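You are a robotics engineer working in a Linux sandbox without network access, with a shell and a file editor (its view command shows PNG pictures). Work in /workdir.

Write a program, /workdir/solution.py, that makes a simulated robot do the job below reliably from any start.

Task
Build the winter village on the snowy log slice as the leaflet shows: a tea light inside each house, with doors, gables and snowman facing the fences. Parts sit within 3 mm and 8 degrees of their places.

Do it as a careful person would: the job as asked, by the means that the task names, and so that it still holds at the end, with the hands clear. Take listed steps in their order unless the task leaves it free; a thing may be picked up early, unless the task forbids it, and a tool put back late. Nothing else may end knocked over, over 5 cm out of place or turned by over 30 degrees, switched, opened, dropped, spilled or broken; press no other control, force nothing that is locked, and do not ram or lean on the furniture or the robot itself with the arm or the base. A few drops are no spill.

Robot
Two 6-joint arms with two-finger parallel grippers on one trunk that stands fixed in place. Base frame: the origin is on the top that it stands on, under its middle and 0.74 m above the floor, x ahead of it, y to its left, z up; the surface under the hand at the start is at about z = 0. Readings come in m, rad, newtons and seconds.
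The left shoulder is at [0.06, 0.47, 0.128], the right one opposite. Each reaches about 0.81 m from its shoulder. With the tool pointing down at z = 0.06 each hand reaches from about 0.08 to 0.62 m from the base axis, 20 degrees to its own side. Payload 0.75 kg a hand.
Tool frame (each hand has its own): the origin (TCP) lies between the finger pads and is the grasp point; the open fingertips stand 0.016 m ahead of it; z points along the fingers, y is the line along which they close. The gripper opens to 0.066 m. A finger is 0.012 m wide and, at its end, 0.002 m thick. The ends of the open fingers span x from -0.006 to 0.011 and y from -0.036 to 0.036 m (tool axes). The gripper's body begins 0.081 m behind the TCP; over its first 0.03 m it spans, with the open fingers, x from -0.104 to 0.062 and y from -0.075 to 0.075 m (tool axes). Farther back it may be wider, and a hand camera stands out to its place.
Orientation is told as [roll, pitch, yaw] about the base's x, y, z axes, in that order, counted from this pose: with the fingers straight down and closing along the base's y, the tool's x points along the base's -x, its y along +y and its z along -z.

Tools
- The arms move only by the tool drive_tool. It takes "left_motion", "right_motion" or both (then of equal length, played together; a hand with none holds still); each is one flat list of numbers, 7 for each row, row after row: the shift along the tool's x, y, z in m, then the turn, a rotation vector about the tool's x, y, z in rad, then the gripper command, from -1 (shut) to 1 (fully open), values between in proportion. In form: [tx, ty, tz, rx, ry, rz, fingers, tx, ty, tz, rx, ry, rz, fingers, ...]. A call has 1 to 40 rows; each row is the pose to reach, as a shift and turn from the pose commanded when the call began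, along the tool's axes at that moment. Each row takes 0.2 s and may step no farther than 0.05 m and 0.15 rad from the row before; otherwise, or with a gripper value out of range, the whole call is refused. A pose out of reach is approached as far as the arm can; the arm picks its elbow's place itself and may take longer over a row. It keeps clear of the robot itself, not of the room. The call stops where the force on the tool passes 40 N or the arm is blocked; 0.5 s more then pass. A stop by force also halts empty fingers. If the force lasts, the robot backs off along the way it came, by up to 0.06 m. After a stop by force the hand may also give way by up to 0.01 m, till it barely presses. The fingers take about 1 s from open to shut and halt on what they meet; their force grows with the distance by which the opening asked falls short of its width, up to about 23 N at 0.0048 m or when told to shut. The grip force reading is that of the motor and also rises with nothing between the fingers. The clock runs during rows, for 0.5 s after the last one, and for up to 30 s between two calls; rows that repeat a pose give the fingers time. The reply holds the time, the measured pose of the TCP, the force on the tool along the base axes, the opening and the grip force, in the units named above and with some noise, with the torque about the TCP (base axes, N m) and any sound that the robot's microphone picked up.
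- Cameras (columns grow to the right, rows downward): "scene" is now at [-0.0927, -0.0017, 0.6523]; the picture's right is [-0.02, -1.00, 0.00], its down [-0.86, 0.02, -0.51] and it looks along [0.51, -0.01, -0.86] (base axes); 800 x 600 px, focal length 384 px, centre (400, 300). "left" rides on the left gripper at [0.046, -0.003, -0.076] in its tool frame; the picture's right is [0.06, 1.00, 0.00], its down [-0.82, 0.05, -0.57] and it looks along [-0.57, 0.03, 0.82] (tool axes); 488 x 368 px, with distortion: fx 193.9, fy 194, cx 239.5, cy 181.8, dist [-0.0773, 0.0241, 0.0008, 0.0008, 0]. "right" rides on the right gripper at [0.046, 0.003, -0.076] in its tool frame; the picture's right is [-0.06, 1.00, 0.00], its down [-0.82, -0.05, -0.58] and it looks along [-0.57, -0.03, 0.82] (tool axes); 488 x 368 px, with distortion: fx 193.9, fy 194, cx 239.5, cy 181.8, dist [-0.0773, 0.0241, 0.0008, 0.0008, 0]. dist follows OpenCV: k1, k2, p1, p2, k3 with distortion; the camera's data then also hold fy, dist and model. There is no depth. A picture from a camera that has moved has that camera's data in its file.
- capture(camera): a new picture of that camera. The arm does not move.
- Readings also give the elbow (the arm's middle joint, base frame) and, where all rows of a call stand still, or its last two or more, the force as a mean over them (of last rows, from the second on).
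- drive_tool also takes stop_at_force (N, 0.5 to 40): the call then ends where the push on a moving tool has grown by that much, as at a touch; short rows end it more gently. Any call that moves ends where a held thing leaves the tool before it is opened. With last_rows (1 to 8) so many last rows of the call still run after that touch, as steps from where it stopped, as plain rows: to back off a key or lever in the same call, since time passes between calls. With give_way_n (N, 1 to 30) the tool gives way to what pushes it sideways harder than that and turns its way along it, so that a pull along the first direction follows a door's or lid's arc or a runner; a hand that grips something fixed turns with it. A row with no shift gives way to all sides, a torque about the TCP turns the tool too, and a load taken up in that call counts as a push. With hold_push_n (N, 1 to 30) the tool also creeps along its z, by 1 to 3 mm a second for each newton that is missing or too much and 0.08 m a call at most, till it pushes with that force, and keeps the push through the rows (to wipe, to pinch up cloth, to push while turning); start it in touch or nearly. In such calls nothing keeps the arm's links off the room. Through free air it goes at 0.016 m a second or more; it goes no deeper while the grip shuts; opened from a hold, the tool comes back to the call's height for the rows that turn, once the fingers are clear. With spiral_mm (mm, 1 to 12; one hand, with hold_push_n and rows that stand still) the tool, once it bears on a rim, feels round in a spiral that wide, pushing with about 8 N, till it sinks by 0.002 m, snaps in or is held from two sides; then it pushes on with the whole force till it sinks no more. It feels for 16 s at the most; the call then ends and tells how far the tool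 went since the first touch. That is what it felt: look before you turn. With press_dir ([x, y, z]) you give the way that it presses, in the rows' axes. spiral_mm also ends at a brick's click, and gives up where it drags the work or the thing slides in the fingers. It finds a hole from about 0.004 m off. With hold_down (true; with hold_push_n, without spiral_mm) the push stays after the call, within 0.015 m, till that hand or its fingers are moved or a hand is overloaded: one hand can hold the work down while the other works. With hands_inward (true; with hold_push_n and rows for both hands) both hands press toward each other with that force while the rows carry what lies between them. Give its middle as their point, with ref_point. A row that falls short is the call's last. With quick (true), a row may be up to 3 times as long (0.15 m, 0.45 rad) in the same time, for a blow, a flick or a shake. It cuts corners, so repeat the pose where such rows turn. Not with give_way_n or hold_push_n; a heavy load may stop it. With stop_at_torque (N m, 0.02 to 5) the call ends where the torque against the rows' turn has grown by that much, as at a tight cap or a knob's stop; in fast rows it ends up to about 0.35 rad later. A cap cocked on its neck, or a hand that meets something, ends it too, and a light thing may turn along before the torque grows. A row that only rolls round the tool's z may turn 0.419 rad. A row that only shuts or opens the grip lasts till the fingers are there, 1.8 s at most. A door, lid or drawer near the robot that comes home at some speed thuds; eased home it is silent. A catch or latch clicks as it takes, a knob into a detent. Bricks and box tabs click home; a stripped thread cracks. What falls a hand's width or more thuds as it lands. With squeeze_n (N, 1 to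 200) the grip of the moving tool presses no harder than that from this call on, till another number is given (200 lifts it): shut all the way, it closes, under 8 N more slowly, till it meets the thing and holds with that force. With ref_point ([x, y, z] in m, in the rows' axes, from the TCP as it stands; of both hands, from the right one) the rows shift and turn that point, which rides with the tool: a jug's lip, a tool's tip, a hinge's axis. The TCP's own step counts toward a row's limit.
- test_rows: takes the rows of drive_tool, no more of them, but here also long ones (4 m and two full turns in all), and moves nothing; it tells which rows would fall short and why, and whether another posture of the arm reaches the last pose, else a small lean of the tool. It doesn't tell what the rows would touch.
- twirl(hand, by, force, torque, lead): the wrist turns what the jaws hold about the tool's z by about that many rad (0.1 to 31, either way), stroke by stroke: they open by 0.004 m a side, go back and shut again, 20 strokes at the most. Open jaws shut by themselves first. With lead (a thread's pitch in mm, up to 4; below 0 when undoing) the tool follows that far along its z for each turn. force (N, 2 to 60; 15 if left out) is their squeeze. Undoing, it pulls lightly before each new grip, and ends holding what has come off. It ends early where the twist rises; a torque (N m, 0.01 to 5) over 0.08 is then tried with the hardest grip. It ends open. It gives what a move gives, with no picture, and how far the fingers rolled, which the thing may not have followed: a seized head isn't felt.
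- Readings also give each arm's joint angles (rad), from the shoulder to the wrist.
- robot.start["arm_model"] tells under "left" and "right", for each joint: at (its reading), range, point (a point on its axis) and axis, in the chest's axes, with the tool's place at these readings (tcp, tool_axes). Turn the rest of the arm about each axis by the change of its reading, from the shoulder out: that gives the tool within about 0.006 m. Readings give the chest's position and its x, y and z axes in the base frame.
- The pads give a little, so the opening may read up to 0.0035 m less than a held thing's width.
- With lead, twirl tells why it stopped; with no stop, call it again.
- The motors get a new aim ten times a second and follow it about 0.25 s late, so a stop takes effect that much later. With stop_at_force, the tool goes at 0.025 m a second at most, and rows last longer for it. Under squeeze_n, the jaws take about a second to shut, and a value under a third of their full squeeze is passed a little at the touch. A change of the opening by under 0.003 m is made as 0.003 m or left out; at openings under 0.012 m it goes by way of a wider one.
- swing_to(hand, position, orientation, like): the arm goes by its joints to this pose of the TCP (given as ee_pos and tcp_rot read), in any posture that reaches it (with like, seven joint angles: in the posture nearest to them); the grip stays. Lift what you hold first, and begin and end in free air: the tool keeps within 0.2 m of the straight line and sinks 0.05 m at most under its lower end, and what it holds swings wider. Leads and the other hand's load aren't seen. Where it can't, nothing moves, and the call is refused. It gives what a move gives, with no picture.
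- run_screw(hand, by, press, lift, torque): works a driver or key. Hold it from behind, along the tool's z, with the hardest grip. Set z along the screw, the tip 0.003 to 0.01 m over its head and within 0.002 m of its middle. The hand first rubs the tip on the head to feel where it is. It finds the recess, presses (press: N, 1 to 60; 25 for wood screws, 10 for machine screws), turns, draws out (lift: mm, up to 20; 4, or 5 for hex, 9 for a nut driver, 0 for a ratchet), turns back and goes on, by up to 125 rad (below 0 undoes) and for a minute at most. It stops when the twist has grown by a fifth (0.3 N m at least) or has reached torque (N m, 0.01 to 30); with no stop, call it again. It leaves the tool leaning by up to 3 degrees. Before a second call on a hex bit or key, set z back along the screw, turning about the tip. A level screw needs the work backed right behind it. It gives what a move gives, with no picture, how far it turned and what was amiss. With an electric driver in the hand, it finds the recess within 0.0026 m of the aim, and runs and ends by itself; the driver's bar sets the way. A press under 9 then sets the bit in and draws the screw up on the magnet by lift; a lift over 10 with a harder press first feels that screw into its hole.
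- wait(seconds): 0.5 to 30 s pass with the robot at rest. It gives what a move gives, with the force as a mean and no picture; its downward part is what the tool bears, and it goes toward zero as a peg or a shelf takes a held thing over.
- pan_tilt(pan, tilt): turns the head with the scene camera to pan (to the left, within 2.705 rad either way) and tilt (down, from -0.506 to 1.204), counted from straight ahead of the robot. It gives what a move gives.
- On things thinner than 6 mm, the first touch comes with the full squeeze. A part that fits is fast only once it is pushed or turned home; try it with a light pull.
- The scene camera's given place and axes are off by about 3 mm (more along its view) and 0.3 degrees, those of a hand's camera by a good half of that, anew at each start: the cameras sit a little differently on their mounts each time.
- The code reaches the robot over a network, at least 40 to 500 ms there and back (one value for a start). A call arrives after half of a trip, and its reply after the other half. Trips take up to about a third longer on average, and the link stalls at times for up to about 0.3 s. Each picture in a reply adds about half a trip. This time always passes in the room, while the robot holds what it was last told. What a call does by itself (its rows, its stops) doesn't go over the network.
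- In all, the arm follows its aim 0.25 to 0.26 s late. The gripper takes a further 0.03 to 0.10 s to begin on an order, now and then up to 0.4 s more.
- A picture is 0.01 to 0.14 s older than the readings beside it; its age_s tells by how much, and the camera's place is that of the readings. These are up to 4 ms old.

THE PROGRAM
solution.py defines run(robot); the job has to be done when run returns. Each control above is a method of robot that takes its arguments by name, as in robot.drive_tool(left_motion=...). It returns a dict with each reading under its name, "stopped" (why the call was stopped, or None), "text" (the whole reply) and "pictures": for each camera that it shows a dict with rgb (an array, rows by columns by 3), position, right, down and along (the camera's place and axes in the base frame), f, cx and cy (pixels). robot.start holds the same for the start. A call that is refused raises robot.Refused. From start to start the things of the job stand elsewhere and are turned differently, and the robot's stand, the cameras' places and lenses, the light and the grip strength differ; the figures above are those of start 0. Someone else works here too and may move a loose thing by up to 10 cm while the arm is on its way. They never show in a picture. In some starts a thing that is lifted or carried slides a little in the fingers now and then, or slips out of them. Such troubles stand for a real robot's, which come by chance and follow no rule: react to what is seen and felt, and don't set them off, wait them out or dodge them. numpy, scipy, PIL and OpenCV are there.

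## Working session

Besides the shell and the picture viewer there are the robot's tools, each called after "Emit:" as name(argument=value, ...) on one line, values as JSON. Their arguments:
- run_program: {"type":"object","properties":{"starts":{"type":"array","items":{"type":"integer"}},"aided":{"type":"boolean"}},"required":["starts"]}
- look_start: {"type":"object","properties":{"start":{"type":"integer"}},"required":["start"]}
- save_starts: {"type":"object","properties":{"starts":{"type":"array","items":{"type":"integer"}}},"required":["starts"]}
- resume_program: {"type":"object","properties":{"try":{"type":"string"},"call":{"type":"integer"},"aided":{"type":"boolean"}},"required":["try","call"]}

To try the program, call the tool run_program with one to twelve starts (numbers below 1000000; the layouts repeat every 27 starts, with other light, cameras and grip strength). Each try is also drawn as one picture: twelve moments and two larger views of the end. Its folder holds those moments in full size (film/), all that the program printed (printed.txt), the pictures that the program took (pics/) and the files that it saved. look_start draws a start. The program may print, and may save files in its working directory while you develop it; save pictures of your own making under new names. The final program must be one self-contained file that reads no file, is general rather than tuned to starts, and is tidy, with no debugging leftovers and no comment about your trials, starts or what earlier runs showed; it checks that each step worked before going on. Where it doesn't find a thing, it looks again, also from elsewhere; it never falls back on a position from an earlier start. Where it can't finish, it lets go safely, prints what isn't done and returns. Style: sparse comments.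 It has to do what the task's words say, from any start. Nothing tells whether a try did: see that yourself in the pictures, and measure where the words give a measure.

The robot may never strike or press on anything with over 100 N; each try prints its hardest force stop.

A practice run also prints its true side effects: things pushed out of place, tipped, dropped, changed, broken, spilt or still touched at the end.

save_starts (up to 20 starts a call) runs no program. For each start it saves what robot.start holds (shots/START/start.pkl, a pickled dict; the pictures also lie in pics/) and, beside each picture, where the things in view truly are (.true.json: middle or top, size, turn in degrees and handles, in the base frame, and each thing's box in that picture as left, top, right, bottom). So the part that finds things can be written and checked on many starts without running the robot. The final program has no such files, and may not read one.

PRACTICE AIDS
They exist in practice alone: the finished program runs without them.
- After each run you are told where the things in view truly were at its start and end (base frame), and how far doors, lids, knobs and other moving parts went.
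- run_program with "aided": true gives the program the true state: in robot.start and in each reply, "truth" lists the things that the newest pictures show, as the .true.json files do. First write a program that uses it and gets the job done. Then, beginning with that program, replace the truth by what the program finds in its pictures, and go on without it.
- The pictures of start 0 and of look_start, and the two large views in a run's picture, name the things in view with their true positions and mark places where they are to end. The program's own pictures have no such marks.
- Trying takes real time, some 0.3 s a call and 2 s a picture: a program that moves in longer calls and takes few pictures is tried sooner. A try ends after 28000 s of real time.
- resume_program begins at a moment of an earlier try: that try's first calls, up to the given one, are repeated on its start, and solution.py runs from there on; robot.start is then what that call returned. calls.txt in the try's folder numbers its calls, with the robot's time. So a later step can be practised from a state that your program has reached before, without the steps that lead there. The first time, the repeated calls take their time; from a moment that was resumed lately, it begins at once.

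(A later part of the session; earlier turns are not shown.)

```bash
cd /workdir && cat src/f_grasp.py src/g_scene.py
```

```text
# ---------------------------------------------------------------- grasps

# Into how many equal positions a full turn divides, the squeeze in N, and the tool's best lean and its latitude in degrees.
HANDLING = {'light': (24, 12, 0, 22), 'house': (1, 14, 0, 22), 'roof': (2, 14, 0, 22), 'tower': (4, 14, 12, 22),
            'spire': (4, 14, 0, 22), 'fir': (24, 6, 37, 14), 'lamp': (24, 12, 30, 14), 'snowman': (1, 12, 12, 22),
            'fence': (2, 12, 12, 18)}

# Height of the pads, width, first heading and step between headings of the jaws, least and greatest lean, and a cost.
TRUNK = (8, 16, 0, 15, 82, 180, 6)
GRIPS = {
    'light': [(19.5, 35, 0, 15, 0, 45, 0), (10, 35, 0, 15, 0, 120, 3)],
    'house': [(34, 48, 0, 90, 0, 45, 0), (25, 48, 0, 90, 0, 180, 1)],
    'roof': [(15, 51, 90, 180, 0, 180, 0), (10, 58.6, 0, 180, 0, 180, 6)],
    'tower': [(66, 26, 0, 90, 0, 60, 0), (45, 26, 0, 90, 0, 180, 1), (74, 26, 0, 90, 67, 120, 5), (12, 26, 0, 90, 60, 120, 5)],
    'spire': [(8.5, 29, 0, 90, 0, 120, 0), (24, 15.5, 0, 90, 0, 120, 9)],
    'green fir': [(28, 35, 0, 15, 0, 120, 0), TRUNK],
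    'teal fir': [(27, 28, 0, 15, 0, 120, 0), TRUNK],
    'lamp': [(62, 16, 0, 15, 0, 120, 0)],
    'snowman': [(23.5, 25.4, 0, 15, 0, 120, 0), (46, 18.6, 0, 15, 0, 45, 1.5)],
    'fence': [(21, 56, 0, 180, 0, 120, 0), (24, 4, 90, 180, 0, 180, 6)],
}

# The leans at which a part may be let go, for an even and an odd quarter turn about its axis. From under 45 degrees it rocks upright.
LEANS = {'light': [(27, 42, 90)] * 2, 'house': [(90,)] * 2, 'roof': [(27, 42, 90), (27, 42, 133)], 'tower': [(90,)] * 2,
         'spire': [(107,)] * 2, 'fir': [(104,)] * 2, 'lamp': [(90,)] * 2, 'snowman': [(97,)] * 2, 'fence': [(90,), ()]}
PAD_SPOTS, APPROACH = np.array([(0, 0, 0), (0, 0, 5), (-4, 0, 5), (4, 0, 5)]), 45


class Part:
    def __init__(self, kind, T):
        self.kind, self.family, self.mesh, self.T = kind, kind.split()[-1], MESHES[kind], T
        self.symmetry, self.squeeze, self.lean, self.latitude = HANDLING[self.family]
        self.round = self.symmetry == 24 or kind == 'snowman'
        self.faint = self.family in ('fir', 'lamp', 'snowman', 'fence')
        self.views, self.rested, self.oriented, self.doubts = [], [], self.symmetry > 1, 0
        self.in_hand, self.holds, self.width, self.step = None, [], 0, None

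    @property
    def body(self):
        return self.mesh, self.T

    @property
    def centre(self):
        return point(self.T, self.mesh.centre)

    @property
    def upright(self):
        return self.T[2, 2] > .9995

    def grasps(self):
        """The tool's poses in the part's frame, the widths held and their costs. What lies may be taken by the very tips."""
        found = [(turn(Z, heading * DEG) @ shift(height * Z) @ turn(Y, -lean * DEG) @ pose(POINTING_DOWN) @ shift(-PAD - spot),
                  width, cost + abs(spot) @ [1, 0, .8])
                 for height, width, first, step, least, most, cost in GRIPS.get(self.kind) or GRIPS[self.family]
                 for heading in range(first, 360, step) for lean in np.arange(-most, most + 1, 7.5) if abs(lean) >= least
                 for spot in (PAD_SPOTS if self.T[2, 2] < .5 else PAD_SPOTS[:1])]
        return (np.array(a) for a in zip(*found))

    def blindness(self, grasps):
        """A cost for grasps in which the hand's camera sees the foot less well, or the snowman's nose is hidden or touched."""
        lean = np.arctan2(-grasps[:, 2, 0], -grasps[:, 2, 2]) / DEG
        off, end_on = abs(lean - self.lean), (self.mesh.centre[2] / 16) ** 2 * np.exp(-((lean + 26) / 16) ** 2)
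        nose = 1.5 * (1 + grasps[:, 0, 0]) + 8 * grasps[:, 0, 1] ** 6
        return (off / self.latitude) ** 2 / (1 + off / 50) + end_on + nose * (self.family == 'snowman')


def differ(A, B, part):
    """Whether two poses of a part are too far apart for one plan."""
    change = offset(np.eye(4), inv(A) @ B, part.mesh.centre)
    return norm(change[:3]) > 8 or norm(change[3:6 - part.round]) > 9 * DEG


def posture_cost(arm, T, relief):
    """How awkward each of the tool's poses is, with the way to it, and the joints for it."""
    cost, q = np.full(len(T), np.inf), np.full((len(T), 6), np.nan)
    ok = np.flatnonzero((T[:, 2, 2] < -.45) & (abs(T[:, 2, 1]) < .75))
    if len(ok):
        q[ok], back = arm.joints(T[ok]), arm.joints(backed(T[ok], APPROACH))
        near = np.minimum(leeway(q[ok]), leeway(back) + .05)
        bent = np.minimum(q[ok, 2], back[:, 2]) - ELBOW_BEND
        cost[ok] = (3 * (1 + T[ok, 2, 2]) + 2 * T[ok, 2, 1] ** 2 + 4 * np.exp(-near / .08) + 12 * np.exp(-(bent - .28) / .1)
                    + 3 * np.exp(-(q[ok, 4] - .25) / .2) + .05 * q[ok, 5] ** 2)
        cost[ok] += sum(2.5 * np.exp(-(norm(q[ok] - failed) / .4) ** 2) for failed in arm.awkward)
        cost[ok[~(abs(back - q[ok]).max(1) < .7)]] = np.inf
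        outer = np.flatnonzero((cost < np.inf) & (abs(T[:, 0, 3] - 340) > 100))
        cost[outer[relief.clearance(apply(backed(T[outer], APPROACH), HAND.corners), 8) < 6]] = np.inf
    return cost, q


def openings(arm, q, widths, relief, spares):
    """A cost for how tight each posture is, and the best opening for it."""
    costs, barred = [], relief.clearance(apply(backed(arm.tool(np.nan_to_num(q)), APPROACH), HAND_POINTS), 8) < 6
    for spare in spares:
        spare = np.minimum(spare, OPEN - widths)
        room = relief.room(arm, q, widths + spare, .5)
        costs.append((np.where(barred | (room < 0), np.inf, 5 / (1 + abs(room)) + 12 / spare), widths + spare))
    costs = np.array(costs)
    return costs[costs[:, 0].argmin(0), :, np.arange(len(q))].T


class Plan:
    """The cheapest way for one of the arms to take a part, or to keep its hold, and bring it to one of the targets."""

    def __init__(self, arms, part, targets, extra, relief, limit, final=False):
        self.cost, self.part, self.arm, self.final = limit, part, None, final
        care = 1 if final else .2
        if part.in_hand is not None:
            arm, grasp = next(arm for arm in arms if arm.held is part), inv(part.in_hand)[None]
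            width = np.array([min(arm.width + 1, OPEN - 2)])
            self.deliver(arm, grasp, width, width, care * part.blindness(grasp), targets, extra, relief.shrunk())
            return
        grasps, widths, own = part.grasps()
        tips = apply(part.T @ grasps, both(FINGER_TIP, widths + 8))
        own = own + care * part.blindness(grasps) + 6 * np.exp(-np.maximum(tips[..., 2] - relief.height(tips), 0).min(1) / 2)
        for arm in arms:
            cost, q = posture_cost(arm, part.T @ grasps, relief)
            ok = np.flatnonzero(cost + own < self.cost)
            tight, opening = openings(arm, q[ok], widths[ok], relief, (8, 12, 22))
            cost = (cost + own)[ok] + tight
            ok, cost, opening = (a[cost < self.cost] for a in (ok, cost, opening))
            self.deliver(arm, grasps[ok], widths[ok], opening, cost, targets, extra, relief)

    def deliver(self, arm, grasps, widths, opening, cost, targets, extra, relief):
        there, q = posture_cost(arm, (targets[:, None] @ grasps).reshape(-1, 4, 4), relief)
        total = (there.reshape(len(targets), len(grasps)) + cost + extra[:, None]).ravel()
        order = np.argsort(total)[:4000]
        for batch in np.array_split(order, 1 + len(order) // 150):
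            if not len(batch) or total[batch[0]] + 1.2 >= self.cost:
                break
            tight, release = openings(arm, q[batch], widths[batch % len(grasps)], relief, (6, 9, 14))
            i = (total[batch] + tight).argmin()
            if total[batch[i]] + tight[i] < self.cost:
                target, n = divmod(batch[i], len(grasps))
                self.cost, self.arm, self.target = total[batch[i]] + tight[i], arm, targets[target]
                self.grasp, self.width, self.opening, self.release = grasps[n], widths[n], opening[n], release[i]


def free_spots(relief, clutter, radius, count):
    """Level, empty places on either side, well apart and within easy reach, and a cost for each."""
    heights = relief.heights
    steps = cv2.morphologyEx(heights, cv2.MORPH_GRADIENT, np.ones((3, 3))) > 1
    space = cv2.distanceTransform(np.uint8(~steps & (heights <= BOARD_HEIGHT)), cv2.DIST_L2, 5).ravel() * relief.CELL
    taken = cv2.distanceTransform(np.uint8(heights <= RACK_HEIGHT), cv2.DIST_L2, 5).ravel() * relief.CELL
    spots = level(np.mgrid[100:560:10, -480:481:10].reshape(2, -1).T, 0)
    spots[:, 2], at = relief.height(spots), relief.index(spots)
    reach = np.hypot(spots[:, 0] - 60, abs(spots[:, 1]) - 470)
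    cost = np.where(space[at] > radius + 6, ((reach - 340) / 110) ** 2 + 6 * np.exp(-(taken[at] - radius) / 25), np.inf)
    cost += .1 * cKDTree(clutter[:, :2]).query_ball_point(spots[:, :2], radius + 25, return_length=True)
    kept, open_ = [], cost < np.inf
    for side in (1, -1) * count:
        here = open_ & (spots[:, 1] * side > 0)
        if here.any():
            kept.append(np.where(here, cost, np.inf).argmin())
            open_ &= norm(spots - spots[kept[-1]]) > 85
    return spots[kept], cost[kept]


def prospects(arms, part, poses, relief):
    """How awkward it would be to take a part from each of these poses so that it can then be stood up."""
    grasps, widths, own = Part(part.kind, poses[0]).grasps()
    tips, floor = apply(poses[0] @ grasps, both(FINGER_TIP, widths)), apply(poses[0], part.mesh.corners)[:, 2].min()
    ok = (grasps[:, 2, 2] < (-.75 if part.family == 'fence' else -.45)) & (apply(grasps, HAND.corners)[..., 2].min(1) > 8)
    ok = (ok | (poses[0, 2, 2] < -.5) & (grasps[:, 2, 2] < .05)) & (tips[..., 2].min(1) > floor + .5)
    tools, own = (poses[:, None] @ grasps[ok]).reshape(-1, 4, 4), (own + .6 * part.blindness(grasps))[ok]
    cost = np.minimum(*[posture_cost(arm, tools, relief)[0] for arm in arms])
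    ok = np.flatnonzero(cost < np.inf)
    cost[ok[relief.clearance(apply(tools[ok], HAND.corners), 8) < 4]] = np.inf
    return np.min(cost.reshape(len(poses), -1) + own, 1, initial=20)


def resting_poses(arms, part, relief, clutter):
    """Where and how a part can be set down to be taken anew, and the cost that is then still to come."""
    attitudes = [np.eye(4)] * (part.family not in ('lamp', 'fence'))
    if part.T[2, 2] < .5 or not attitudes:
        rolled = np.arctan2(part.T[2, 1], -part.T[2, 0]) * part.round
        attitudes += [turn(Y, lean * DEG) @ turn(Z, rolled + k * np.pi / 2) for k in range(4) for lean in LEANS[part.family][k % 2]]
    poses, costs = [], []
    for attitude in attitudes:
        corners, standing = apply(attitude, part.mesh.corners), attitude[2, 2] > .5
        middle = point(attitude, part.mesh.centre) * [1, 1, 0] + corners[:, 2].min() * Z
        spots, cost = free_spots(relief, clutter, norm((corners - middle)[:, :2]).max(), 5 if standing else 3)
        poses.append((shift(spots)[:, None] @ turn(Z, np.arange(18) * 20 * DEG) @ shift(-middle) @ attitude).reshape(-1, 4, 4))
        costs.append(np.repeat(cost, 18) + (6 + 12 * tilt_of(attitude) if standing else 17 + prospects(arms, part, poses[-1], relief)))
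    poses = np.concatenate(poses)
    in_vain = sum((norm(poses[:, :3, 3] - T[:3, 3]) < 150) & (poses[:, :3, 2] @ T[:3, 2] > .85) for T in part.rested if T[2, 2] < .5)
    return poses, np.concatenate(costs) + 8 * in_vain


# ---------------------------------------------------------------- what is known of the table

CLOSE, SIGHTING, CAMERA_ERROR = (4, 2.5, 1.3, .8), spread(1.5, 1.5, .7, .2, .2, .5), spread(9, 9, 9, 1, 1, 1)

# The leaflet's steps: the part, its recess, the step that it stands on, and the heights of the rim and of its seat.
STEPS = (
    *[('tea light', colour, None, -6, -10) for colour in ('red', 'white', 'blue')],
    *[(colour + ' house', colour, None, 0, -6) for colour in ('red', 'white', 'blue')],
    *[(colour + ' roof', colour, 3 + i, 46, 39.8) for i, colour in enumerate(('red', 'white', 'blue'))],
    ('tower', 'tower', None, 0, -10), ('spire', 'tower', 9, 90.5, 83),
    ('green fir', 'back', None, 0, -10), ('green fir', 'left', None, 0, -10), ('teal fir', 'right', None, 0, -10),
    ('lamp', 'lamp', None, 0, -10), ('snowman', 'snowman', None, 0, -10),
    ('fence', 'left slot', None, 0, -10), ('fence', 'right slot', None, 0, -10),
)


def levelled(T):
    return shift([*T[:2, 3], BOARD_HEIGHT + SLICE_HEIGHT]) @ turn(Z, yaw_of(T))


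class Scene:
    """The poses of the slice and of the parts, and which steps are built."""

    def __init__(self):
        self.village = BOARD_POSE @ shift([-2, 0, BOARD_HEIGHT + SLICE_HEIGHT])
        self.board, self.leaflet = BOARD_POSE, LEAFLET_POSE
        self.ground = Relief.of_room(self.board, self.village, self.leaflet)
        self.parts, self.built, self.clutter = [], {}, np.zeros((0, 3))

    def slice(self):
        return [(HOLES, self.village), (SLICE, self.village)]

    def fixtures(self):
        return self.slice() + [(BOARD_MESH, self.board), (TABLE_MESH, BOARD_POSE), (LEAFLET, self.leaflet)]

    def loose(self):
        return [p for p in self.parts if p not in self.built.values()]

    def missing(self):
        return list((Counter(step[0] for step in STEPS) - Counter(p.kind for p in self.parts)).elements())

    def heaps(self):
        """The middles of the densest patches of clutter."""
        crowd, heaps = cKDTree(self.clutter).query_ball_point(self.clutter, 16, return_length=True), []
        while len(heaps) < 4 and crowd.max(initial=0) > 9:
            heaps.append(self.clutter[crowd.argmax()])
            crowd *= norm(self.clutter - heaps[-1]) > 90
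        return heaps

    def bodies(self, *without):
        return [p.body for p in self.parts if p not in without] + [(SLICE, self.village), (BOARD_MESH, self.board), (LEAFLET, self.leaflet)]

    def relief(self, without=None):
        return self.ground.including([p.body for p in self.parts if p is not without and p.in_hand is None])

    def seat(self, index):
        """The pose in which a step's part is to end, and how far below the rim that is."""
        _, recess, under, rim, seat = STEPS[index]
        base = self.village @ shift([*RECESSES[recess][0], 0]) if under is None else self.built[under].T
        return base @ shift(seat * Z), rim - seat

    def ready(self, index):
        """Whether all that belongs under or inside a step's part is in place."""
        return all(i in self.built for i in range(index) if STEPS[i][1] == STEPS[index][1])

    def in_the_way(self, index):
        """Loose parts of other kinds that lie where a step's part is to go."""
        kind, seat = STEPS[index][0], inv(self.seat(index)[0])
        low, high = MESHES[kind].corners.min(0), MESHES[kind].corners.max(0)
        inside = [((P > low) & (P < high)).all(1).any() for P in (apply(seat @ p.T, p.mesh.skin) for p in self.loose())]
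        return [p for p in itertools.compress(self.loose(), inside) if p.kind != kind]

    def seats(self, index, part):
        return self.seat(index)[0] @ turn(Z, np.arange(part.symmetry) * 2 * np.pi / part.symmetry)

    def forget(self, part):
        self.parts.remove(part)
        self.built = {i: p for i, p in self.built.items() if p is not part}
        self.built = {i: p for i, p in self.built.items() if STEPS[i][2] is None or STEPS[i][2] in self.built}

    def move_village(self, T):
        for part in self.built.values():
            part.T = rigid(T @ inv(self.village) @ part.T)
        self.village = rigid(T)

    def fit_village(self, views, sigma, widths=CLOSE):
        """Fits the slice and what is built on it to the views. Returns the share of edges that they confirm."""
        def joined():
            return self.slice() + [p.body for p in self.built.values()]

        self.move_village(levelled(self.village))
        others = [p.body for p in self.loose()]
        self.move_village(refine(joined(), views, sigma, self.village, others, widths)[0] @ self.village)
        return np.divide(*agreement(joined(), views, others))

    def find_village(self, views):
        """Looks for the slice where it was, and else all around."""
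        before, sigma = levelled(self.village), spread(4, 4, .05, .02, .02, 3)
        tried = [(self.fit_village(views, sigma), self.village)]
        if tried[0][0] < .5:
            best = climb(lambda v: evidence(SLICE, before @ from_twist(v), views), spread(60, 60, 0, 0, 0, 20), 8)
            for change in RANDOM.standard_normal((12, 6)) * spread(3, 3, 0, 0, 0, 5):
                self.move_village(before @ from_twist(best + change))
                tried.append((self.fit_village(views, 2 * sigma, (7, *CLOSE)), self.village))
        share, T = max(tried, key=lambda t: t[0])
        note('find village', share, T)
        self.move_village(T if share > .35 else before)
        if share <= .35:
            raise Setback('the log slice is not to be seen')
        self.ground = Relief.of_room(self.board, self.village, self.leaflet)

    def find_board(self, view):
        """Finds the board with the slice on it. The first few mm that it seems off are put down to the camera."""
        given = view.T
        for doubt in range(1, 10):
            view.T = given
            self.find_leaflet(view)
            for scale in (doubt, 1):
                align_camera(view, self.fixtures(), scale * CAMERA_ERROR)
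            if np.divide(*agreement(self.fixtures(), [view])) > .45:
                break
        else:
            raise Setback('the board with the log slice is not to be seen')
        off = twist(inv(self.board) @ given @ inv(view.T) @ self.board) * [1, 1, 0, 0, 0, 1]
        note('board', off, doubt)
        M = self.board @ from_twist(off - np.clip(off, -CAMERA_ERROR, CAMERA_ERROR)) @ inv(self.board)
        self.board, self.village, view.T = M @ self.board, M @ self.village, M @ view.T

    def find_leaflet(self, view):
        """Its margins are brighter than the table beside them."""
        def brightness(y):
            margins = np.array([(0, side * y, height) for side in (-1, 1) for height in range(10, 100, 5)])
            at = view.index(view.pixels(apply(inv(view.T) @ places @ LEAFLET_LEAN, margins)))
            return np.log(view.grey[..., 1].ravel()[at] + 20).sum(1)

        places = LEAFLET_POSE @ shift(np.arange(-250, 251)[:, None] * Y)
        self.leaflet = places[sum(brightness(215 - d) - brightness(215 + d) for d in (3, 6, 9)).argmax()]

    def register(self, view):
        """Corrects a view's pose by the slice."""
        M = refine(self.slice(), [view], SIGHTING, self.village, [p.body for p in self.parts], CLOSE)[0]
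        view.T = inv(M) @ view.T

    def refit(self, part, views, sigma, widths=CLOSE, start=None):
        """A part's pose as the views have it near the known one, the share of edges confirmed, and their length."""
        others, T = self.bodies(part), part.T if start is None else start
        T = refine([(part.mesh, T)], views, sigma, None, others, widths)[0] @ T
        if part.family == 'snowman' and part.oriented:
            T = refine([(part.mesh, T)], views, spread(.2, .2, .1, .1, .1, 8), T, others, CLOSE[1:])[0] @ T
        found, due = agreement([(part.mesh, T)], views, others)
        return T, found / due, due

    def fit_hold(self, part, view, tool, expected=()):
        """Finds how a part sits in the fingers, where it may have slid or swung. Returns the share of edges confirmed."""
        others, pads, taken = self.bodies(part), tool @ shift(PAD), tool @ part.holds[-1]
        least = .85 * agreement([(part.mesh, taken)], [view], others)[1]
        unchanged = any(view.resembles(last, apply(taken, part.mesh.solid)) for last in part.views)

        def fit(start, sigma, widths=CLOSE):
            T = refine([(part.mesh, start)], [view], sigma, pads, others, widths)[0] @ start
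            found, due = agreement([(part.mesh, T)], [view], others)
            changes = np.array([twist(inv(pads) @ T @ inv(hold) @ shift(PAD)) for hold in part.holds])
            unlikely = norm(changes / spread(400, 50, 400, 200, 300, 200)) + (norm(changes[:, :3]) / 45) ** 2
            return found / max(due, least) - unlikely.min(), T

        foot = apply(inv(view.T), taken[None, :3, 3])
        hidden = cast(faces_before(view, others, foot), foot)[0][0] < 1
        share, part.T = fit(tool @ part.in_hand if hidden else taken, spread(.7, .5, .5, .7, .7, 1), CLOSE[1:])
        starts = [*expected, *(tool @ hold for hold in part.holds[:-1])]
        starts += [backed(tool, -drop) @ part.holds[-1] for drop in (-6, -3, 3, 6) if not unchanged]
        fits = [fit(start, spread(1, .5, 1, .7, 1.5, 1), CLOSE[1:]) for start in starts]
        fits.append(fit(taken, spread(3, 1, 4, 3, 10, 3), (6, *CLOSE)))
        margin, enough = (.14, .3) if unchanged else (.07, .45)
        if not enough < max(share, *(f[0] for f in fits)) < share + margin:
            starts = likely_poses(part.mesh, taken, view, pads, spread(4, 1, 5, 4, 25, 5))
            swings = pads @ turn(Y, np.array([-20, -10, 10, 20]) * DEG) @ inv(pads) @ taken
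            swings = *swings, *shift(2 * Z) @ swings
            fits += [fit(start, spread(3, 1, 3, 3, 8, 3)) for start in (*starts, *swings)]
        slid_share, slid = max(fits, key=lambda f: f[0])
        note('hold', part.kind, twist(inv(pads) @ part.T @ inv(taken) @ pads) / spread(1, 1, 1, 1, 1, 1), share, twist(inv(pads) @ slid @ inv(taken) @ pads) / spread(1, 1, 1, 1, 1, 1), slid_share, 'same' if unchanged else 'new', view, [(part.mesh, slid if slid_share > share + margin else part.T)], others)
        if slid_share > max(share + margin, .25):
            share, part.T = slid_share, slid
            part.holds.append(rigid(inv(tool) @ slid))
            note('SLID')
        part.views = [view]
        return max(share, .3 * unchanged)

    def seated(self, index, part, views):
        """Whether the views show the part in this step's seat; a single one has to be plain. Its pose is corrected either way."""
        free, share, _ = self.refit(part, views, spread(1, 1, 3, 2.5, 2.5, 3))
        seat = max(self.seats(index, part), key=lambda T: np.trace(inv(T) @ free))
        turned = yaw_of(inv(seat) @ free)
        part.T = seat @ turn(Z, turned if part.round or abs(turned) > 15 * DEG else 0)
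        snug, snug_share, _ = self.refit(part, views, spread(.3, .3, .2, .3, .3, 1), CLOSE[1:])
        part.T, single = free if share > snug_share + .08 else snug, len(views) == 1
        off = offset(seat, part.T, part.mesh.centre)
        proud = offset(seat, free if single else part.T, part.mesh.centre)[2]
        note('SEATED', part.kind, offset(seat, free, part.mesh.centre) / spread(1, 1, 1, 1, 1, 1), share, offset(seat, snug, part.mesh.centre) / spread(1, 1, 1, 1, 1, 1), snug_share, views[-1], [part.body], self.bodies(part))
        return (max(share, snug_share) > (.25 if part.faint else .38) + .1 * single and norm(off[:2]) < 3
                and proud < min(.55 * self.seat(index)[1] + .5, 3.7) and norm(off[3:5 + (part.symmetry < 24)]) < 4.5 * DEG)

    def find_missing(self, views, least):
        for kind, T in find(self.missing(), views, self.bodies(), self.ground, least):
            self.parts.append(Part(kind, T))
            note('found', kind, T)

    def update(self, views):
        """Keeps the parts that the views still show in their places, and searches for the others."""
        self.find_village(views)
        for part in [p for p in self.parts if p.in_hand is None]:
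            T, share, due = self.refit(part, views, spread(1, 1, .3, .3, .3, 2), (2, 1.3, .8))
            note('keep', part.kind, share, due)
            if due > 20 and share < .25:
                self.forget(part)
            elif part in self.loose():
                part.T = T
        for index, part in list(self.built.items()):
            uppermost = not any(STEPS[i][1] == STEPS[index][1] for i in self.built if i > index)
            if uppermost and part.doubts < 2 and not self.seated(index, part, views):
                part.doubts += 1
                del self.built[index]
        for view in views:
            view.reset()
            for body in self.slice()[:1] + self.bodies():
                view.explain(*body)
            table, leaflet = view.cover(apply(BOARD_POSE, TABLE_MESH.quads)), view.cover(apply(self.leaflet, LEAFLET.quads), 3)
            view.known[(~table | leaflet | view.cover(ARM_BASES.quads)).ravel()] = 255
        self.find_missing(views, 120)
        if self.missing():
            upon = np.concatenate([apply(T, mesh.quads) for mesh, T in self.slice()[:1] + [p.body for p in self.parts]])
            for view in views:
                view.question(view.cover(apply(self.village, SLICE.quads[SLICE.material == SNOW])) & ~view.cover(upon, 1))
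            self.find_missing(views, 50)
        self.clutter = occupied(views, table_spots(self.ground, 6))
        note('clutter', len(self.clutter))
        for part in self.parts:
            part.views = [v for v in views if v.shows(part.centre[None])[0] and part.in_hand is None]
```

```bash
cd /workdir && cat src/c_vision.py
```

```text
# ---------------------------------------------------------------- pictures

class View:
    """A picture without its lens distortion, and the camera's pose."""

    def __init__(self, picture, T, blockers=()):
        self.T, self.f, self.mid = T, picture['f'], np.array([picture['cx'], picture['cy']])
        self.rgb = np.ascontiguousarray(picture['rgb'])
        self.size = np.array(self.rgb.shape[1::-1])
        if picture.get('dist') is not None:
            given, plain = (np.array([[self.f, 0, self.mid[0]], [0, fy, self.mid[1]], [0, 0, 1]])
                            for fy in (picture['fy'], self.f))
            maps = cv2.initUndistortRectifyMap(given, np.array(picture['dist']), None, plain, tuple(self.size), cv2.CV_32FC1)
            self.rgb = cv2.remap(self.rgb, *maps, cv2.INTER_CUBIC)
        self.grey = self.rgb.astype(np.float32)
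        self.free = np.zeros(self.rgb.shape[:2], np.uint8)
        self.free[3:-3, 3:-3] = 1
        self.colours = None
        for quads in blockers:
            self.block(quads)

    @cached_property
    def smooth(self):
        """The picture without the bristles and snow specks of the firs."""
        return cv2.medianBlur(cv2.medianBlur(self.rgb, 7), 7).astype(np.float32)

    @cached_property
    def detail(self):
        light = np.log(self.grey.sum(2) + 60)
        return cv2.GaussianBlur(light, (0, 0), .8) - cv2.GaussianBlur(light, (0, 0), 2)

    def resembles(self, other, quads):
        """Whether another picture has the same fine detail where these faces are."""
        at = cv2.erode(np.uint8(self.cover(quads)), np.ones((5, 5))) & self.free > 0
        return self.detail[at] @ other.detail[at] > .45 * norm(self.detail[at]) * norm(other.detail[at])

    def pixels(self, P):
        """Where points in the camera's frame lie in the picture."""
        return P[..., :2] * (self.f / np.maximum(P[..., 2:], 3)) + self.mid

    def rays(self, uv):
        return np.c_[(uv - self.mid) / self.f, np.ones(len(uv))]

    def index(self, uv):
        ij = np.clip(uv + .5, 0, self.size - 1).astype(np.int32)
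        return ij[..., 1] * self.size[0] + ij[..., 0]

    def shows(self, P):
        P = apply(inv(self.T), P)
        return (self.free.ravel()[self.index(self.pixels(P))] > 0) & (P[..., 2] > 10)

    def cover(self, quads, grow=0):
        mask = np.zeros_like(self.free)
        quads = apply(inv(self.T), quads)
        for q in np.clip(self.pixels(quads[quads[..., 2].max(1) > 3]), -2e4, 2e4):
            cv2.fillConvexPoly(mask, (q * 8).astype(np.int32), 1, shift=3)
        return cv2.dilate(mask, np.ones((2 * grow + 1,) * 2, np.uint8)) > 0

    def block(self, quads):
        self.free[self.cover(quads, 3)] = 0

    def board_colours(self):
        """The colours seen where the board should be, relative to its own."""
        P = apply(inv(self.T), BOARD_POINTS[self.shows(BOARD_POINTS)])
        samples = self.grey.reshape(-1, 3)[self.index(self.pixels(P))]
        return samples[(samples[:, 1] > 25) & (samples[:, 1] < 215)] / BOARD_RGB

    def classify(self, tint):
        """How well each pixel suits each material, with the board as the measure of the light."""
        pixels, samples = self.grey.reshape(-1, 3), self.board_colours()
        samples = samples[norm(unit(samples) - tint) < .04]
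        gain = tint * np.median(norm(samples if len(samples) > 8 else pixels[::50] / BOARD_RGB))
        r, g, b = np.log(cv2.GaussianBlur(self.grey, (0, 0), .6).reshape(-1, 3) / gain.astype(np.float32) + 20).T
        shade = np.where(pixels[:, 1] > 245, 5.7, (r + g + b) / 3), r - b, g - (r + b) / 2
        odds = []
        for row in PALETTE:
            light, warm, green = (feature - mean for feature, mean in zip(shade, row))
            far = (light / row[3]) ** 2 + ((warm - row[6] * light) / row[4]) ** 2
            far = 1 + (far + ((green - row[7] * light - row[8] * warm) / row[5]) ** 2) / 5
            odds.append(row[3:6].prod() ** -.6 / (far * far * far))
        self.colours = np.minimum(400 * np.array(odds) / np.max(odds, 0), 255).astype(np.uint8)
        self.reset()

    def reset(self):
        self.known = self.colours[[BOARD, TABLE]].max(0)
        self.depth = np.where(self.free.ravel(), 5000, -5000).astype(np.int16)

    def suits(self, material, at):
        return self.colours[material, at] * np.float32(1 / 255)

    def trace(self, mesh, T, at):
        """The depth and the face of a body at these pixels."""
        return cast(apply(inv(self.T) @ T, mesh.quads), self.rays(np.c_[at % self.size[0], at // self.size[0]]))

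    def explain(self, mesh, T):
        """Marks the pixels that this body accounts for, and what it hides."""
        at = np.flatnonzero(self.cover(apply(T, mesh.quads), 1))
        for part in np.array_split(at, 1 + len(at) // 8000):
            self.depth[part] = np.minimum(self.depth[part], self.trace(mesh, T, part)[0])
        self.known[at] = np.maximum(self.known[at], self.colours[:, at][np.unique(mesh.material)].max(0))

    def question(self, area):
        """White on white shows only by its edges: in this area, only what stray edges enclose is not accounted for."""
        self.known = np.maximum(self.known, self.colours[WHITE] * area.ravel())
        area = cv2.erode(self.free * area, np.ones((5, 5)))
        sharp = cv2.morphologyEx(self.detail, cv2.MORPH_GRADIENT, np.ones((3, 3))) > .015
        stray = cv2.Canny(cv2.GaussianBlur(self.rgb, (0, 0), 1), 20, 40, L2gradient=True) * sharp * area
        for operation, size in ((cv2.MORPH_CLOSE, 41), (cv2.MORPH_OPEN, 5)):
            stray = cv2.morphologyEx(stray, operation, cv2.getStructuringElement(cv2.MORPH_ELLIPSE, (size, size)))
        self.known[(stray * area).ravel() > 0] //= 3


def tint_of(views):
    """A camera's colour cast, from the commonest colour on the board."""
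    samples = unit(np.concatenate([view.board_colours() for view in views] + [np.ones((1, 3))]))
    tint = np.median(samples, 0)
    for _ in range(4):
        far = norm(samples - tint)
        tint = unit(np.median(samples[far <= max(.04, np.median(far))], 0))
    return tint


def faces_before(view, bodies, rays):
    """The solid faces, in the camera's frame, of those bodies that may lie on the rays."""
    axis = unit(unit(rays).mean(0))
    cone = np.arccos(np.clip(unit(rays) @ axis, -1, 1)).max()
    faces = [np.zeros((0, 4, 3))]
    for mesh, T in bodies:
        T = inv(view.T) @ T
        centre = point(T, mesh.centre)
        if np.arccos(unit(centre) @ axis * .999999) < cone + np.arcsin(min(1, mesh.radius / norm(centre))) * 1.05:
            faces.append(apply(T, mesh.solid))
    return np.concatenate(faces)


def outline_of(mesh, T, step):
    """Points (camera frame) on the edges that face the camera, their direction, span and the materials beside them."""
    ends, face, twin, sharp = mesh.edges
    eye = inv(T)[:3, 3]
    facing = (mesh.normal * unit(eye - mesh.quads[:, 0])).sum(1)
    rim = (facing[twin] <= 0) | (twin < 0)
    drawn = (facing[face] > np.where(twin < 0, .15, 0)) & (rim | sharp & (facing[face] > .08) & (facing[twin] > .08))
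    face, twin, rim = face[drawn], twin[drawn], rim[drawn]
    a, b = np.moveaxis(apply(T, ends[drawn]), 1, 0)
    length = norm(unit(a) - unit(b)) / step
    count = np.ceil(length).astype(int)
    i = np.repeat(np.arange(len(a)), count)
    u = (np.arange(len(i)) - np.repeat(np.cumsum(count) - count, count) + .5) / count[i]
    outer = np.where(rim, mesh.beneath[face], mesh.material[twin])
    return a[i] + u[:, None] * (b - a)[i], (b - a)[i], mesh.trust * length[i] / count[i], mesh.material[face][i], outer[i]


class Contour:
    """The visible edges of bodies in a view, and the picture's edges that lie near each of their points."""

    def __init__(self, view, bodies, others, reach):
        camera = inv(view.T)
        found = [outline_of(mesh, camera @ T, (3 if mesh.radius < 100 else 5) / view.f) for mesh, T in bodies]
        P, along, span, inner, outer = (np.concatenate(a) for a in zip(*found))
        keep = np.flatnonzero((view.free.ravel()[view.index(view.pixels(P))] > 0) & (P[:, 2] > 10))
        if len(keep):
            rays = P[keep] / P[keep, 2:]
            keep = keep[cast(faces_before(view, bodies + others, rays), rays)[0] > P[keep, 2] - 1.5]
        self.view, self.P, self.span = view, P[keep], span[keep]
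        self.inner, self.outer = inner[keep], outer[keep]
        self.uv = view.pixels(self.P)
        tangent = unit(view.pixels(self.P + .01 * unit(along[keep])) - self.uv)
        self.normal = tangent @ [[0, 1], [-1, 0]]
        self.world = apply(view.T, self.P)
        if len(keep):
            self.scan(tangent, int(np.ceil(reach)))

    def scan(self, tangent, reach):
        view = self.view
        s = np.arange(-reach - 2, reach + 2.1, .5)
        lines = self.uv[:, None] + s[:, None] * self.normal[:, None]
        beside, bristly = np.float32([lines + k * tangent[:, None] for k in (-1, 0, 1)]), np.isin(self.inner, BRISTLES)
        left, mid, right = samples = np.array([cv2.remap(view.grey, at, None, cv2.INTER_CUBIC) for at in beside])
        if bristly.any():
            samples[:, bristly] = [cv2.remap(view.smooth, at[bristly], None, cv2.INTER_CUBIC) for at in beside]
        profile = (left + mid + right) / 3
        blinded = (profile[:, abs(s) < 2, 1].min(1) > 245) & np.isin(self.inner, (WHITE, CREAM))
        self.span[blinded] *= .2
        across = norm(profile[:, 2:] - profile[:, :-2])
        slant = norm(right - left)[:, 1:-1] / 2
        before, peak, after = across[:, 2:-4], across[:, 3:-3], across[:, 4:-2]
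        at = view.index(lines)
        free = view.free.ravel()[at]
        is_peak = (peak >= before) & (peak > after) & (free[:, 2:-6] & free[:, 6:-2] > 0)
        self.offset = s[4:-4] + .25 * (before - after) / np.minimum(before - 2 * peak + after, -1e-6) * is_peak
        # Bright faces glare over their edges.
        near, far = profile[:, 2:-6, 1], profile[:, 6:-2, 1]
        self.offset += .3 * (far - near) / (far + near + 1) + .15 * np.sign(far - near) * (np.maximum(far, near) > 250)
        floor = 3 + .025 * norm(profile[:, 4:-4])
        self.strength = is_peak * peak ** 2 / (peak ** 2 + floor ** 2 + 4 * slant[:, 3:-3] ** 2)
        if view.colours is not None:
            inner, outer = (view.suits(m[:, None], at) for m in (self.inner, self.outer))
            a, b = np.s_[:, 1:-7], np.s_[:, 7:-1]
            fits = np.where((self.inner == self.outer)[:, None], .6 * np.minimum(inner[a], inner[b]),
                            np.maximum(inner[a] * (1 - .7 * inner[b]), (self.outer >= 0)[:, None] * outer[b] * (1 - .7 * outer[a])))
            self.strength *= .2 + .8 * fits

    def errors(self, M, width):
        """After the motion M: the points, how far the matching edges lie from them, and how well they match."""
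        world = apply(M, self.world)
        P = apply(inv(self.view.T), world)
        gap = self.offset - ((self.view.pixels(P) - self.uv) * self.normal).sum(1)[:, None]
        weight = self.strength ** 2 * np.exp(-.5 * (gap / width) ** 2)
        total = weight.sum(1)
        slope = np.c_[self.normal, -(self.normal * P[:, :2]).sum(1) / P[:, 2]] * (self.view.f / P[:, 2:])
        return world, slope @ self.view.T[:3, :3].T, (weight * gap).sum(1) / (total + 1e-9), total / (total + .06)


def refine(bodies, views, sigma, frame=None, others=(), widths=(5, 2.5, 1.3, .8), start=np.eye(4)):
    """Moves rigidly joined bodies onto the pictures' edges; sigma tells how far they may be off, in a frame.
    Returns the motion and what the pictures tell about it."""
    frame = shift(point(bodies[0][1], bodies[0][0].centre)) if frame is None else rigid(frame)
    M, seen = start, np.zeros((6, 6))
    for width in widths:
        contours = [Contour(v, [(mesh, M @ T) for mesh, T in bodies], list(others), 2.2 * width) for v in views]
        base = inv(M)
        for _ in range(4):
            seen, pull = np.zeros((6, 6)), np.zeros(6)
            for c in contours:
                if len(c.P):
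                    world, slope, gap, weight = c.errors(M @ base, width)
                    slope = slope @ frame[:3, :3]
                    J = np.c_[slope, np.cross(apply(inv(frame), world), slope)]
                    weight = weight * c.span / (.3 + width ** 2)
                    seen += J.T @ (J * weight[:, None])
                    pull += J.T @ (gap * weight)
            step = np.linalg.solve(seen + np.diag(sigma ** -2), pull - twist(inv(frame) @ M @ frame) / sigma ** 2)
            M = rigid(frame @ from_twist(step) @ inv(frame) @ M)
    return M, seen


def climb(score, sigma, rounds=6, count=300):
    """The best-scoring twist, found by sampling ever closer around the good ones."""
    mean, best = np.zeros(len(sigma)), np.zeros(len(sigma))
    for _ in range(rounds):
        tried = np.r_[[best], mean + RANDOM.standard_normal((count, len(sigma))) * sigma]
        good = tried[np.argsort(-score(tried))[:count // 8]]
        mean, best, sigma = good.mean(0), good[0], .25 * sigma + .75 * good.std(0)
    return best


def align_camera(view, bodies, sigma):
    """Corrects the view's pose by fixed bodies: by colour, then by edges. Returns what the edges tell of it."""
    rays = view.rays(np.argwhere(view.free[::10, ::10])[:, ::-1] * 10.)
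    depth, face = cast(np.concatenate([apply(inv(view.T) @ T, mesh.quads) for mesh, T in bodies]), rays)
    hit = np.isfinite(depth)
    P, material = rays[hit] * depth[hit, None], np.concatenate([mesh.material for mesh, _ in bodies])[face[hit]]
    material = np.where(material == SNOW, WHITE, material)
    weight = 1 / np.sqrt(np.bincount(material)[material] + 20)

    def score(v):
        at = view.index(view.pixels(apply(from_twist(v), P)))
        return np.where(view.free.ravel()[at], view.suits(material, at), .5) @ weight

    start = view.T @ from_twist(climb(score, sigma * [.3, .3, .3, 1, 1, 1])) @ inv(view.T)
    M, seen = refine(bodies, [view], sigma, view.T, widths=(6, 4, 2.5, 1.3, .8), start=start)
    view.T = inv(M) @ view.T
    return seen


# ---------------------------------------------------------------- finding things

def evidence(mesh, T, views, count=72):
    """For each pose, the area of the pictures that the body would newly account for."""
    points, materials, areas = mesh.looks
    gain = np.zeros(len(T))
    for view in views:
        C = np.float32(inv(view.T) @ T)
        centre = point(C, mesh.centre)
        i = np.flatnonzero((abs(view.pixels(centre) - view.mid) < .6 * view.size).all(1) & (centre[:, 2] > 30))
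        look = (-(centre[i, None] @ C[i, :3, :3])[:, 0] @ DIRECTIONS.T).argmax(1)
        P = apply(C[i], points[look, :count])
        at = view.index(view.pixels(P))
        seen = view.depth[at] > P[..., 2] - 12
        weight = areas[look] * np.minimum(1, view.f * 1.6 / centre[i, 2])
        material = materials[look, :count]
        suits, known = view.suits(material, at), view.known[at] * np.float32(1 / 255)
        gain[i] += weight * (seen * TELLING[material] * (suits * (1 - known) - .5 * known * (1 - suits))).mean(1)
    return gain


def occupied(views, spots):
    """Those of the spots where most views show something that is not yet accounted for."""
    odd, seen = np.zeros((2, len(spots)))
    for view in views:
        P = apply(inv(view.T), spots)
        at = view.index(view.pixels(P))
        shown = (view.depth[at] > P[:, 2]) & (P[:, 2] > 30)
        odd, seen = odd + shown * (view.known[at] < 128), seen + shown
    return spots[odd > .5 * seen + .2]


def varied(T, mesh, count):
    """The first of these poses that differ from one another, only a few for one place."""
    centres, upright, open_, kept = point(T, mesh.centre), T[:, 2, 2] > .9999, np.ones(len(T), bool), []
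    crowd = np.zeros(len(T))
    while len(kept) < count and open_.any():
        i = open_.argmax()
        near = norm(centres - centres[i]) < 24
        crowd += near
        open_ &= (crowd < 3 + count // 12) & ~(near & (T[:, :3, 2] @ T[i, :3, 2] > .75) & (upright == upright[i]))
        kept.append(i)
    return T[kept]


def search(mesh, views, spots, ground):
    """The best poses of a body, bred from random ways to rest on the spots."""
    count, feet = 5000, thinned(mesh.corners, 10)
    lean = RANDOM.choice([0, 0, 0, 0, 20, 33, 90, 90, 103, 135, 180], count) * DEG
    spin = RANDOM.integers(0, 4, count) * np.pi / 2 + (lean < 1) * RANDOM.uniform(0, 2, count)
    T = (shift(RANDOM.choice(spots, count) * [1, 1, -9]) @ turn(Z, RANDOM.uniform(0, 2 * np.pi, count)) @ turn(Y, lean)
         @ turn(Z, spin) @ shift(-mesh.centre))
    for keep, step, detail in ((48, 1, 18), (36, .9, 24), (24, .7, 36), (18, .6, 36), (12, .5, 48), (11, .4, 72),
                               (9, .25, 72), (8, .15, 72), (8, 0, 72)):
        P = apply(T, feet)
        floor = np.minimum(ground.height(P), BOARD_HEIGHT + SLICE_HEIGHT)
        sunk = (floor - P[..., 2]).max(1)
        T[:, 2, 3] += sunk - np.clip(sunk, -5, np.where(floor.max(1) > BOARD_HEIGHT, 10, 2))
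        order = np.argsort(-evidence(mesh, T, views, detail) * (1 + .04 * T[:, 2, 2] + .04 * (T[:, 2, 2] > .9999)))
        T = varied(T[order], mesh, keep)
        if step:
            T = np.tile(T, (max(20, 360 // keep), 1, 1))
            change = RANDOM.standard_normal((len(T), 6)) * spread(6, 6, 4, 14, 14, 30) * step
            change *= RANDOM.random(change.shape) < [.7, .7, .5, .4, .4, .6]
            change[:keep] = 0
            centre = shift(point(T, mesh.centre))
            T = centre @ from_twist(change) @ inv(centre) @ T
    return T


def likely_poses(mesh, T, view, frame, sigma):
    """Those of many poses, strewn around T in a frame, that suit the picture's colours best."""
    changes = RANDOM.standard_normal((3000, 6)) * sigma * RANDOM.uniform(.5, 2, (3000, 1))
    poses = frame @ from_twist(changes) @ inv(frame) @ T
    return poses[np.argsort(-evidence(mesh, poses, [view]))[:8]]


def agreement(bodies, views, others=()):
    """The length of the bodies' edges that the views confirm, and the length that should show."""
    found = due = 1e-6
    for view in views:
        contour = Contour(view, bodies, list(others), 2)
        if len(contour.P):
            found, due = found + contour.span @ contour.errors(np.eye(4), .7)[3], due + contour.span.sum()
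    return np.array([found, due])


def likeness(mesh, T, views):
    """For each pose, how well the pictures' colours suit the body, in log units."""
    total = np.zeros(len(T))
    for i, view in itertools.product(range(len(T)), views):
        at = np.flatnonzero(view.cover(apply(T[i], mesh.solid), 1))
        depth, face = view.trace(mesh, T[i], at)
        seen = depth < view.depth[at] + 6
        suits = view.suits(mesh.material[face[seen]], at[seen])
        total[i] += np.log(.1 + suits).sum() + .8 * seen.sum()
    return total


def face_marks(mesh, T, views):
    """For each turn of the snowman, a count of the marks that stand out beside them, less those that should and don't."""
    marks = np.concatenate([point(turn(Z, (heading + np.array([-17, 0, 17])) * DEG), [-radius, 0, height])
                            for radius, height, heading in COAL + CARROT])
    telling, total = np.repeat([(-10, 0, 0), (14, 0, -14)], (len(COAL), len(CARROT)), 0)[:, None], 0
    for view in views:
        C = inv(view.T) @ T
        P = apply(C, marks)
        light = np.log(cv2.remap(view.grey, np.float32(view.pixels(P)), None, cv2.INTER_LINEAR) + 20)
        left, mid, right = np.moveaxis((light.reshape(len(T), -1, 3, 3) * telling).sum(-1), -1, 0)
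        P = P[:, 1::3].reshape(-1, 3)
        front = cast(apply(C[0], mesh.quads[mesh.material != ORANGE]), P / P[:, 2:])[0]
        seen = (np.minimum(front, view.depth[view.index(view.pixels(P))]) > P[:, 2] - 1.5) * np.minimum(1, .7 * view.f / P[:, 2])
        total += (seen.reshape(mid.shape) * (np.tanh(np.maximum(mid - np.maximum(left, right), 0)) - .25)).sum(1)
    return total


def fitted(mesh, T, views, others, ground):
    """The pose that the edges give, upright where that suits nearly as well, and the share of edges confirmed."""
    views = [v for v in views if v.shows(point(T, mesh.centre)[None])[0]]
    T = refine([(mesh, T)], views, spread(4, 4, 4, 8, 8, 10), others=others, widths=(3, 2, 1.3, .8))[0] @ T
    centre, skin = point(T, mesh.centre), apply(T, mesh.skin)
    heights = ground.including([body for body in others if norm(body[1][:3, 3] - centre) < 130 and body[0].radius < 100]).height(skin)
    sunk = np.mean(skin[:, 2] < heights - np.where(heights > BOARD_HEIGHT, 12, 3))
    share = np.divide(*agreement([(mesh, T)], views, others)) - sunk
    floor = ground.height(centre)
    floor = BOARD_HEIGHT if floor == RACK_HEIGHT else floor
    if abs(T[2, 2]) > .94 and abs(centre[2] - mesh.centre[2] - floor) < (18 if floor < 20 else 9):
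        up = shift([*centre[:2], floor]) @ turn(Z, np.arctan2(T[1, 0], T[0, 0])) @ shift(mesh.centre * [-1, -1, 0])
        up = refine([(mesh, up)], views, spread(3, 3, .05, .02, .02, 8), others=others, widths=(2, 1.3, .8))[0] @ up
        up_share = np.divide(*agreement([(mesh, up)], views, others)) + .08 - sunk
        if up_share > share:
            return up, up_share
    return T, share


def table_spots(ground, *heights):
    spots = level(np.mgrid[70:650:5, -580:580:5].reshape(2, -1).T, 0)
    spots[:, 2] = ground.height(spots)
    return np.concatenate([spots[spots[:, 2] < 50] + height * Z for height in heights])


def find(kinds, views, others, ground, least):
    """Poses for as many of these kinds of part as show with the least score, the clearest first."""
    spots = table_spots(ground, 8, 22, 55)
    left, others, best, found, tried = list(kinds), list(others), {}, [], 0
    while left:
        kind = max(left, key=lambda k: best[k][0] if k in best else np.inf)
        mesh = MESHES[kind]
        if kind in best and best[kind][0] <= least:
            if len(found) == tried:
                break
            best, tried = {}, len(found)
        elif kind in best and evidence(mesh, best[kind][2][None], views)[0] > .85 * best[kind][1]:
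            note('score', kind, best[kind][0])
            T = best.pop(kind)[2]
            kind = max((k for k in left if k.split()[-1] == kind.split()[-1] == 'roof' or k == kind),
                       key=lambda k: likeness(MESHES[k], T[None], views)[0])
            left.remove(kind)
            found.append((kind, T))
            others.append((MESHES[kind], T))
            for view in views:
                view.explain(MESHES[kind], T)
            continue
        spots = occupied(views, spots)
        best[kind] = 0, 0, None
        on_slice = ground.height(spots) > RACK_HEIGHT
        for T in (T for region in (~on_slice, on_slice) if region.any() for T in search(mesh, views, spots[region], ground)):
            if .36 * evidence(mesh, T[None], views)[0] > best[kind][0]:
                T, share = fitted(mesh, T, views, others, ground)
                gain = evidence(mesh, T[None], views)[0]
                best[kind] = max(best[kind], (gain * np.clip(share - .28, 0, .4), gain, T), key=lambda b: b[0])
    return found
```

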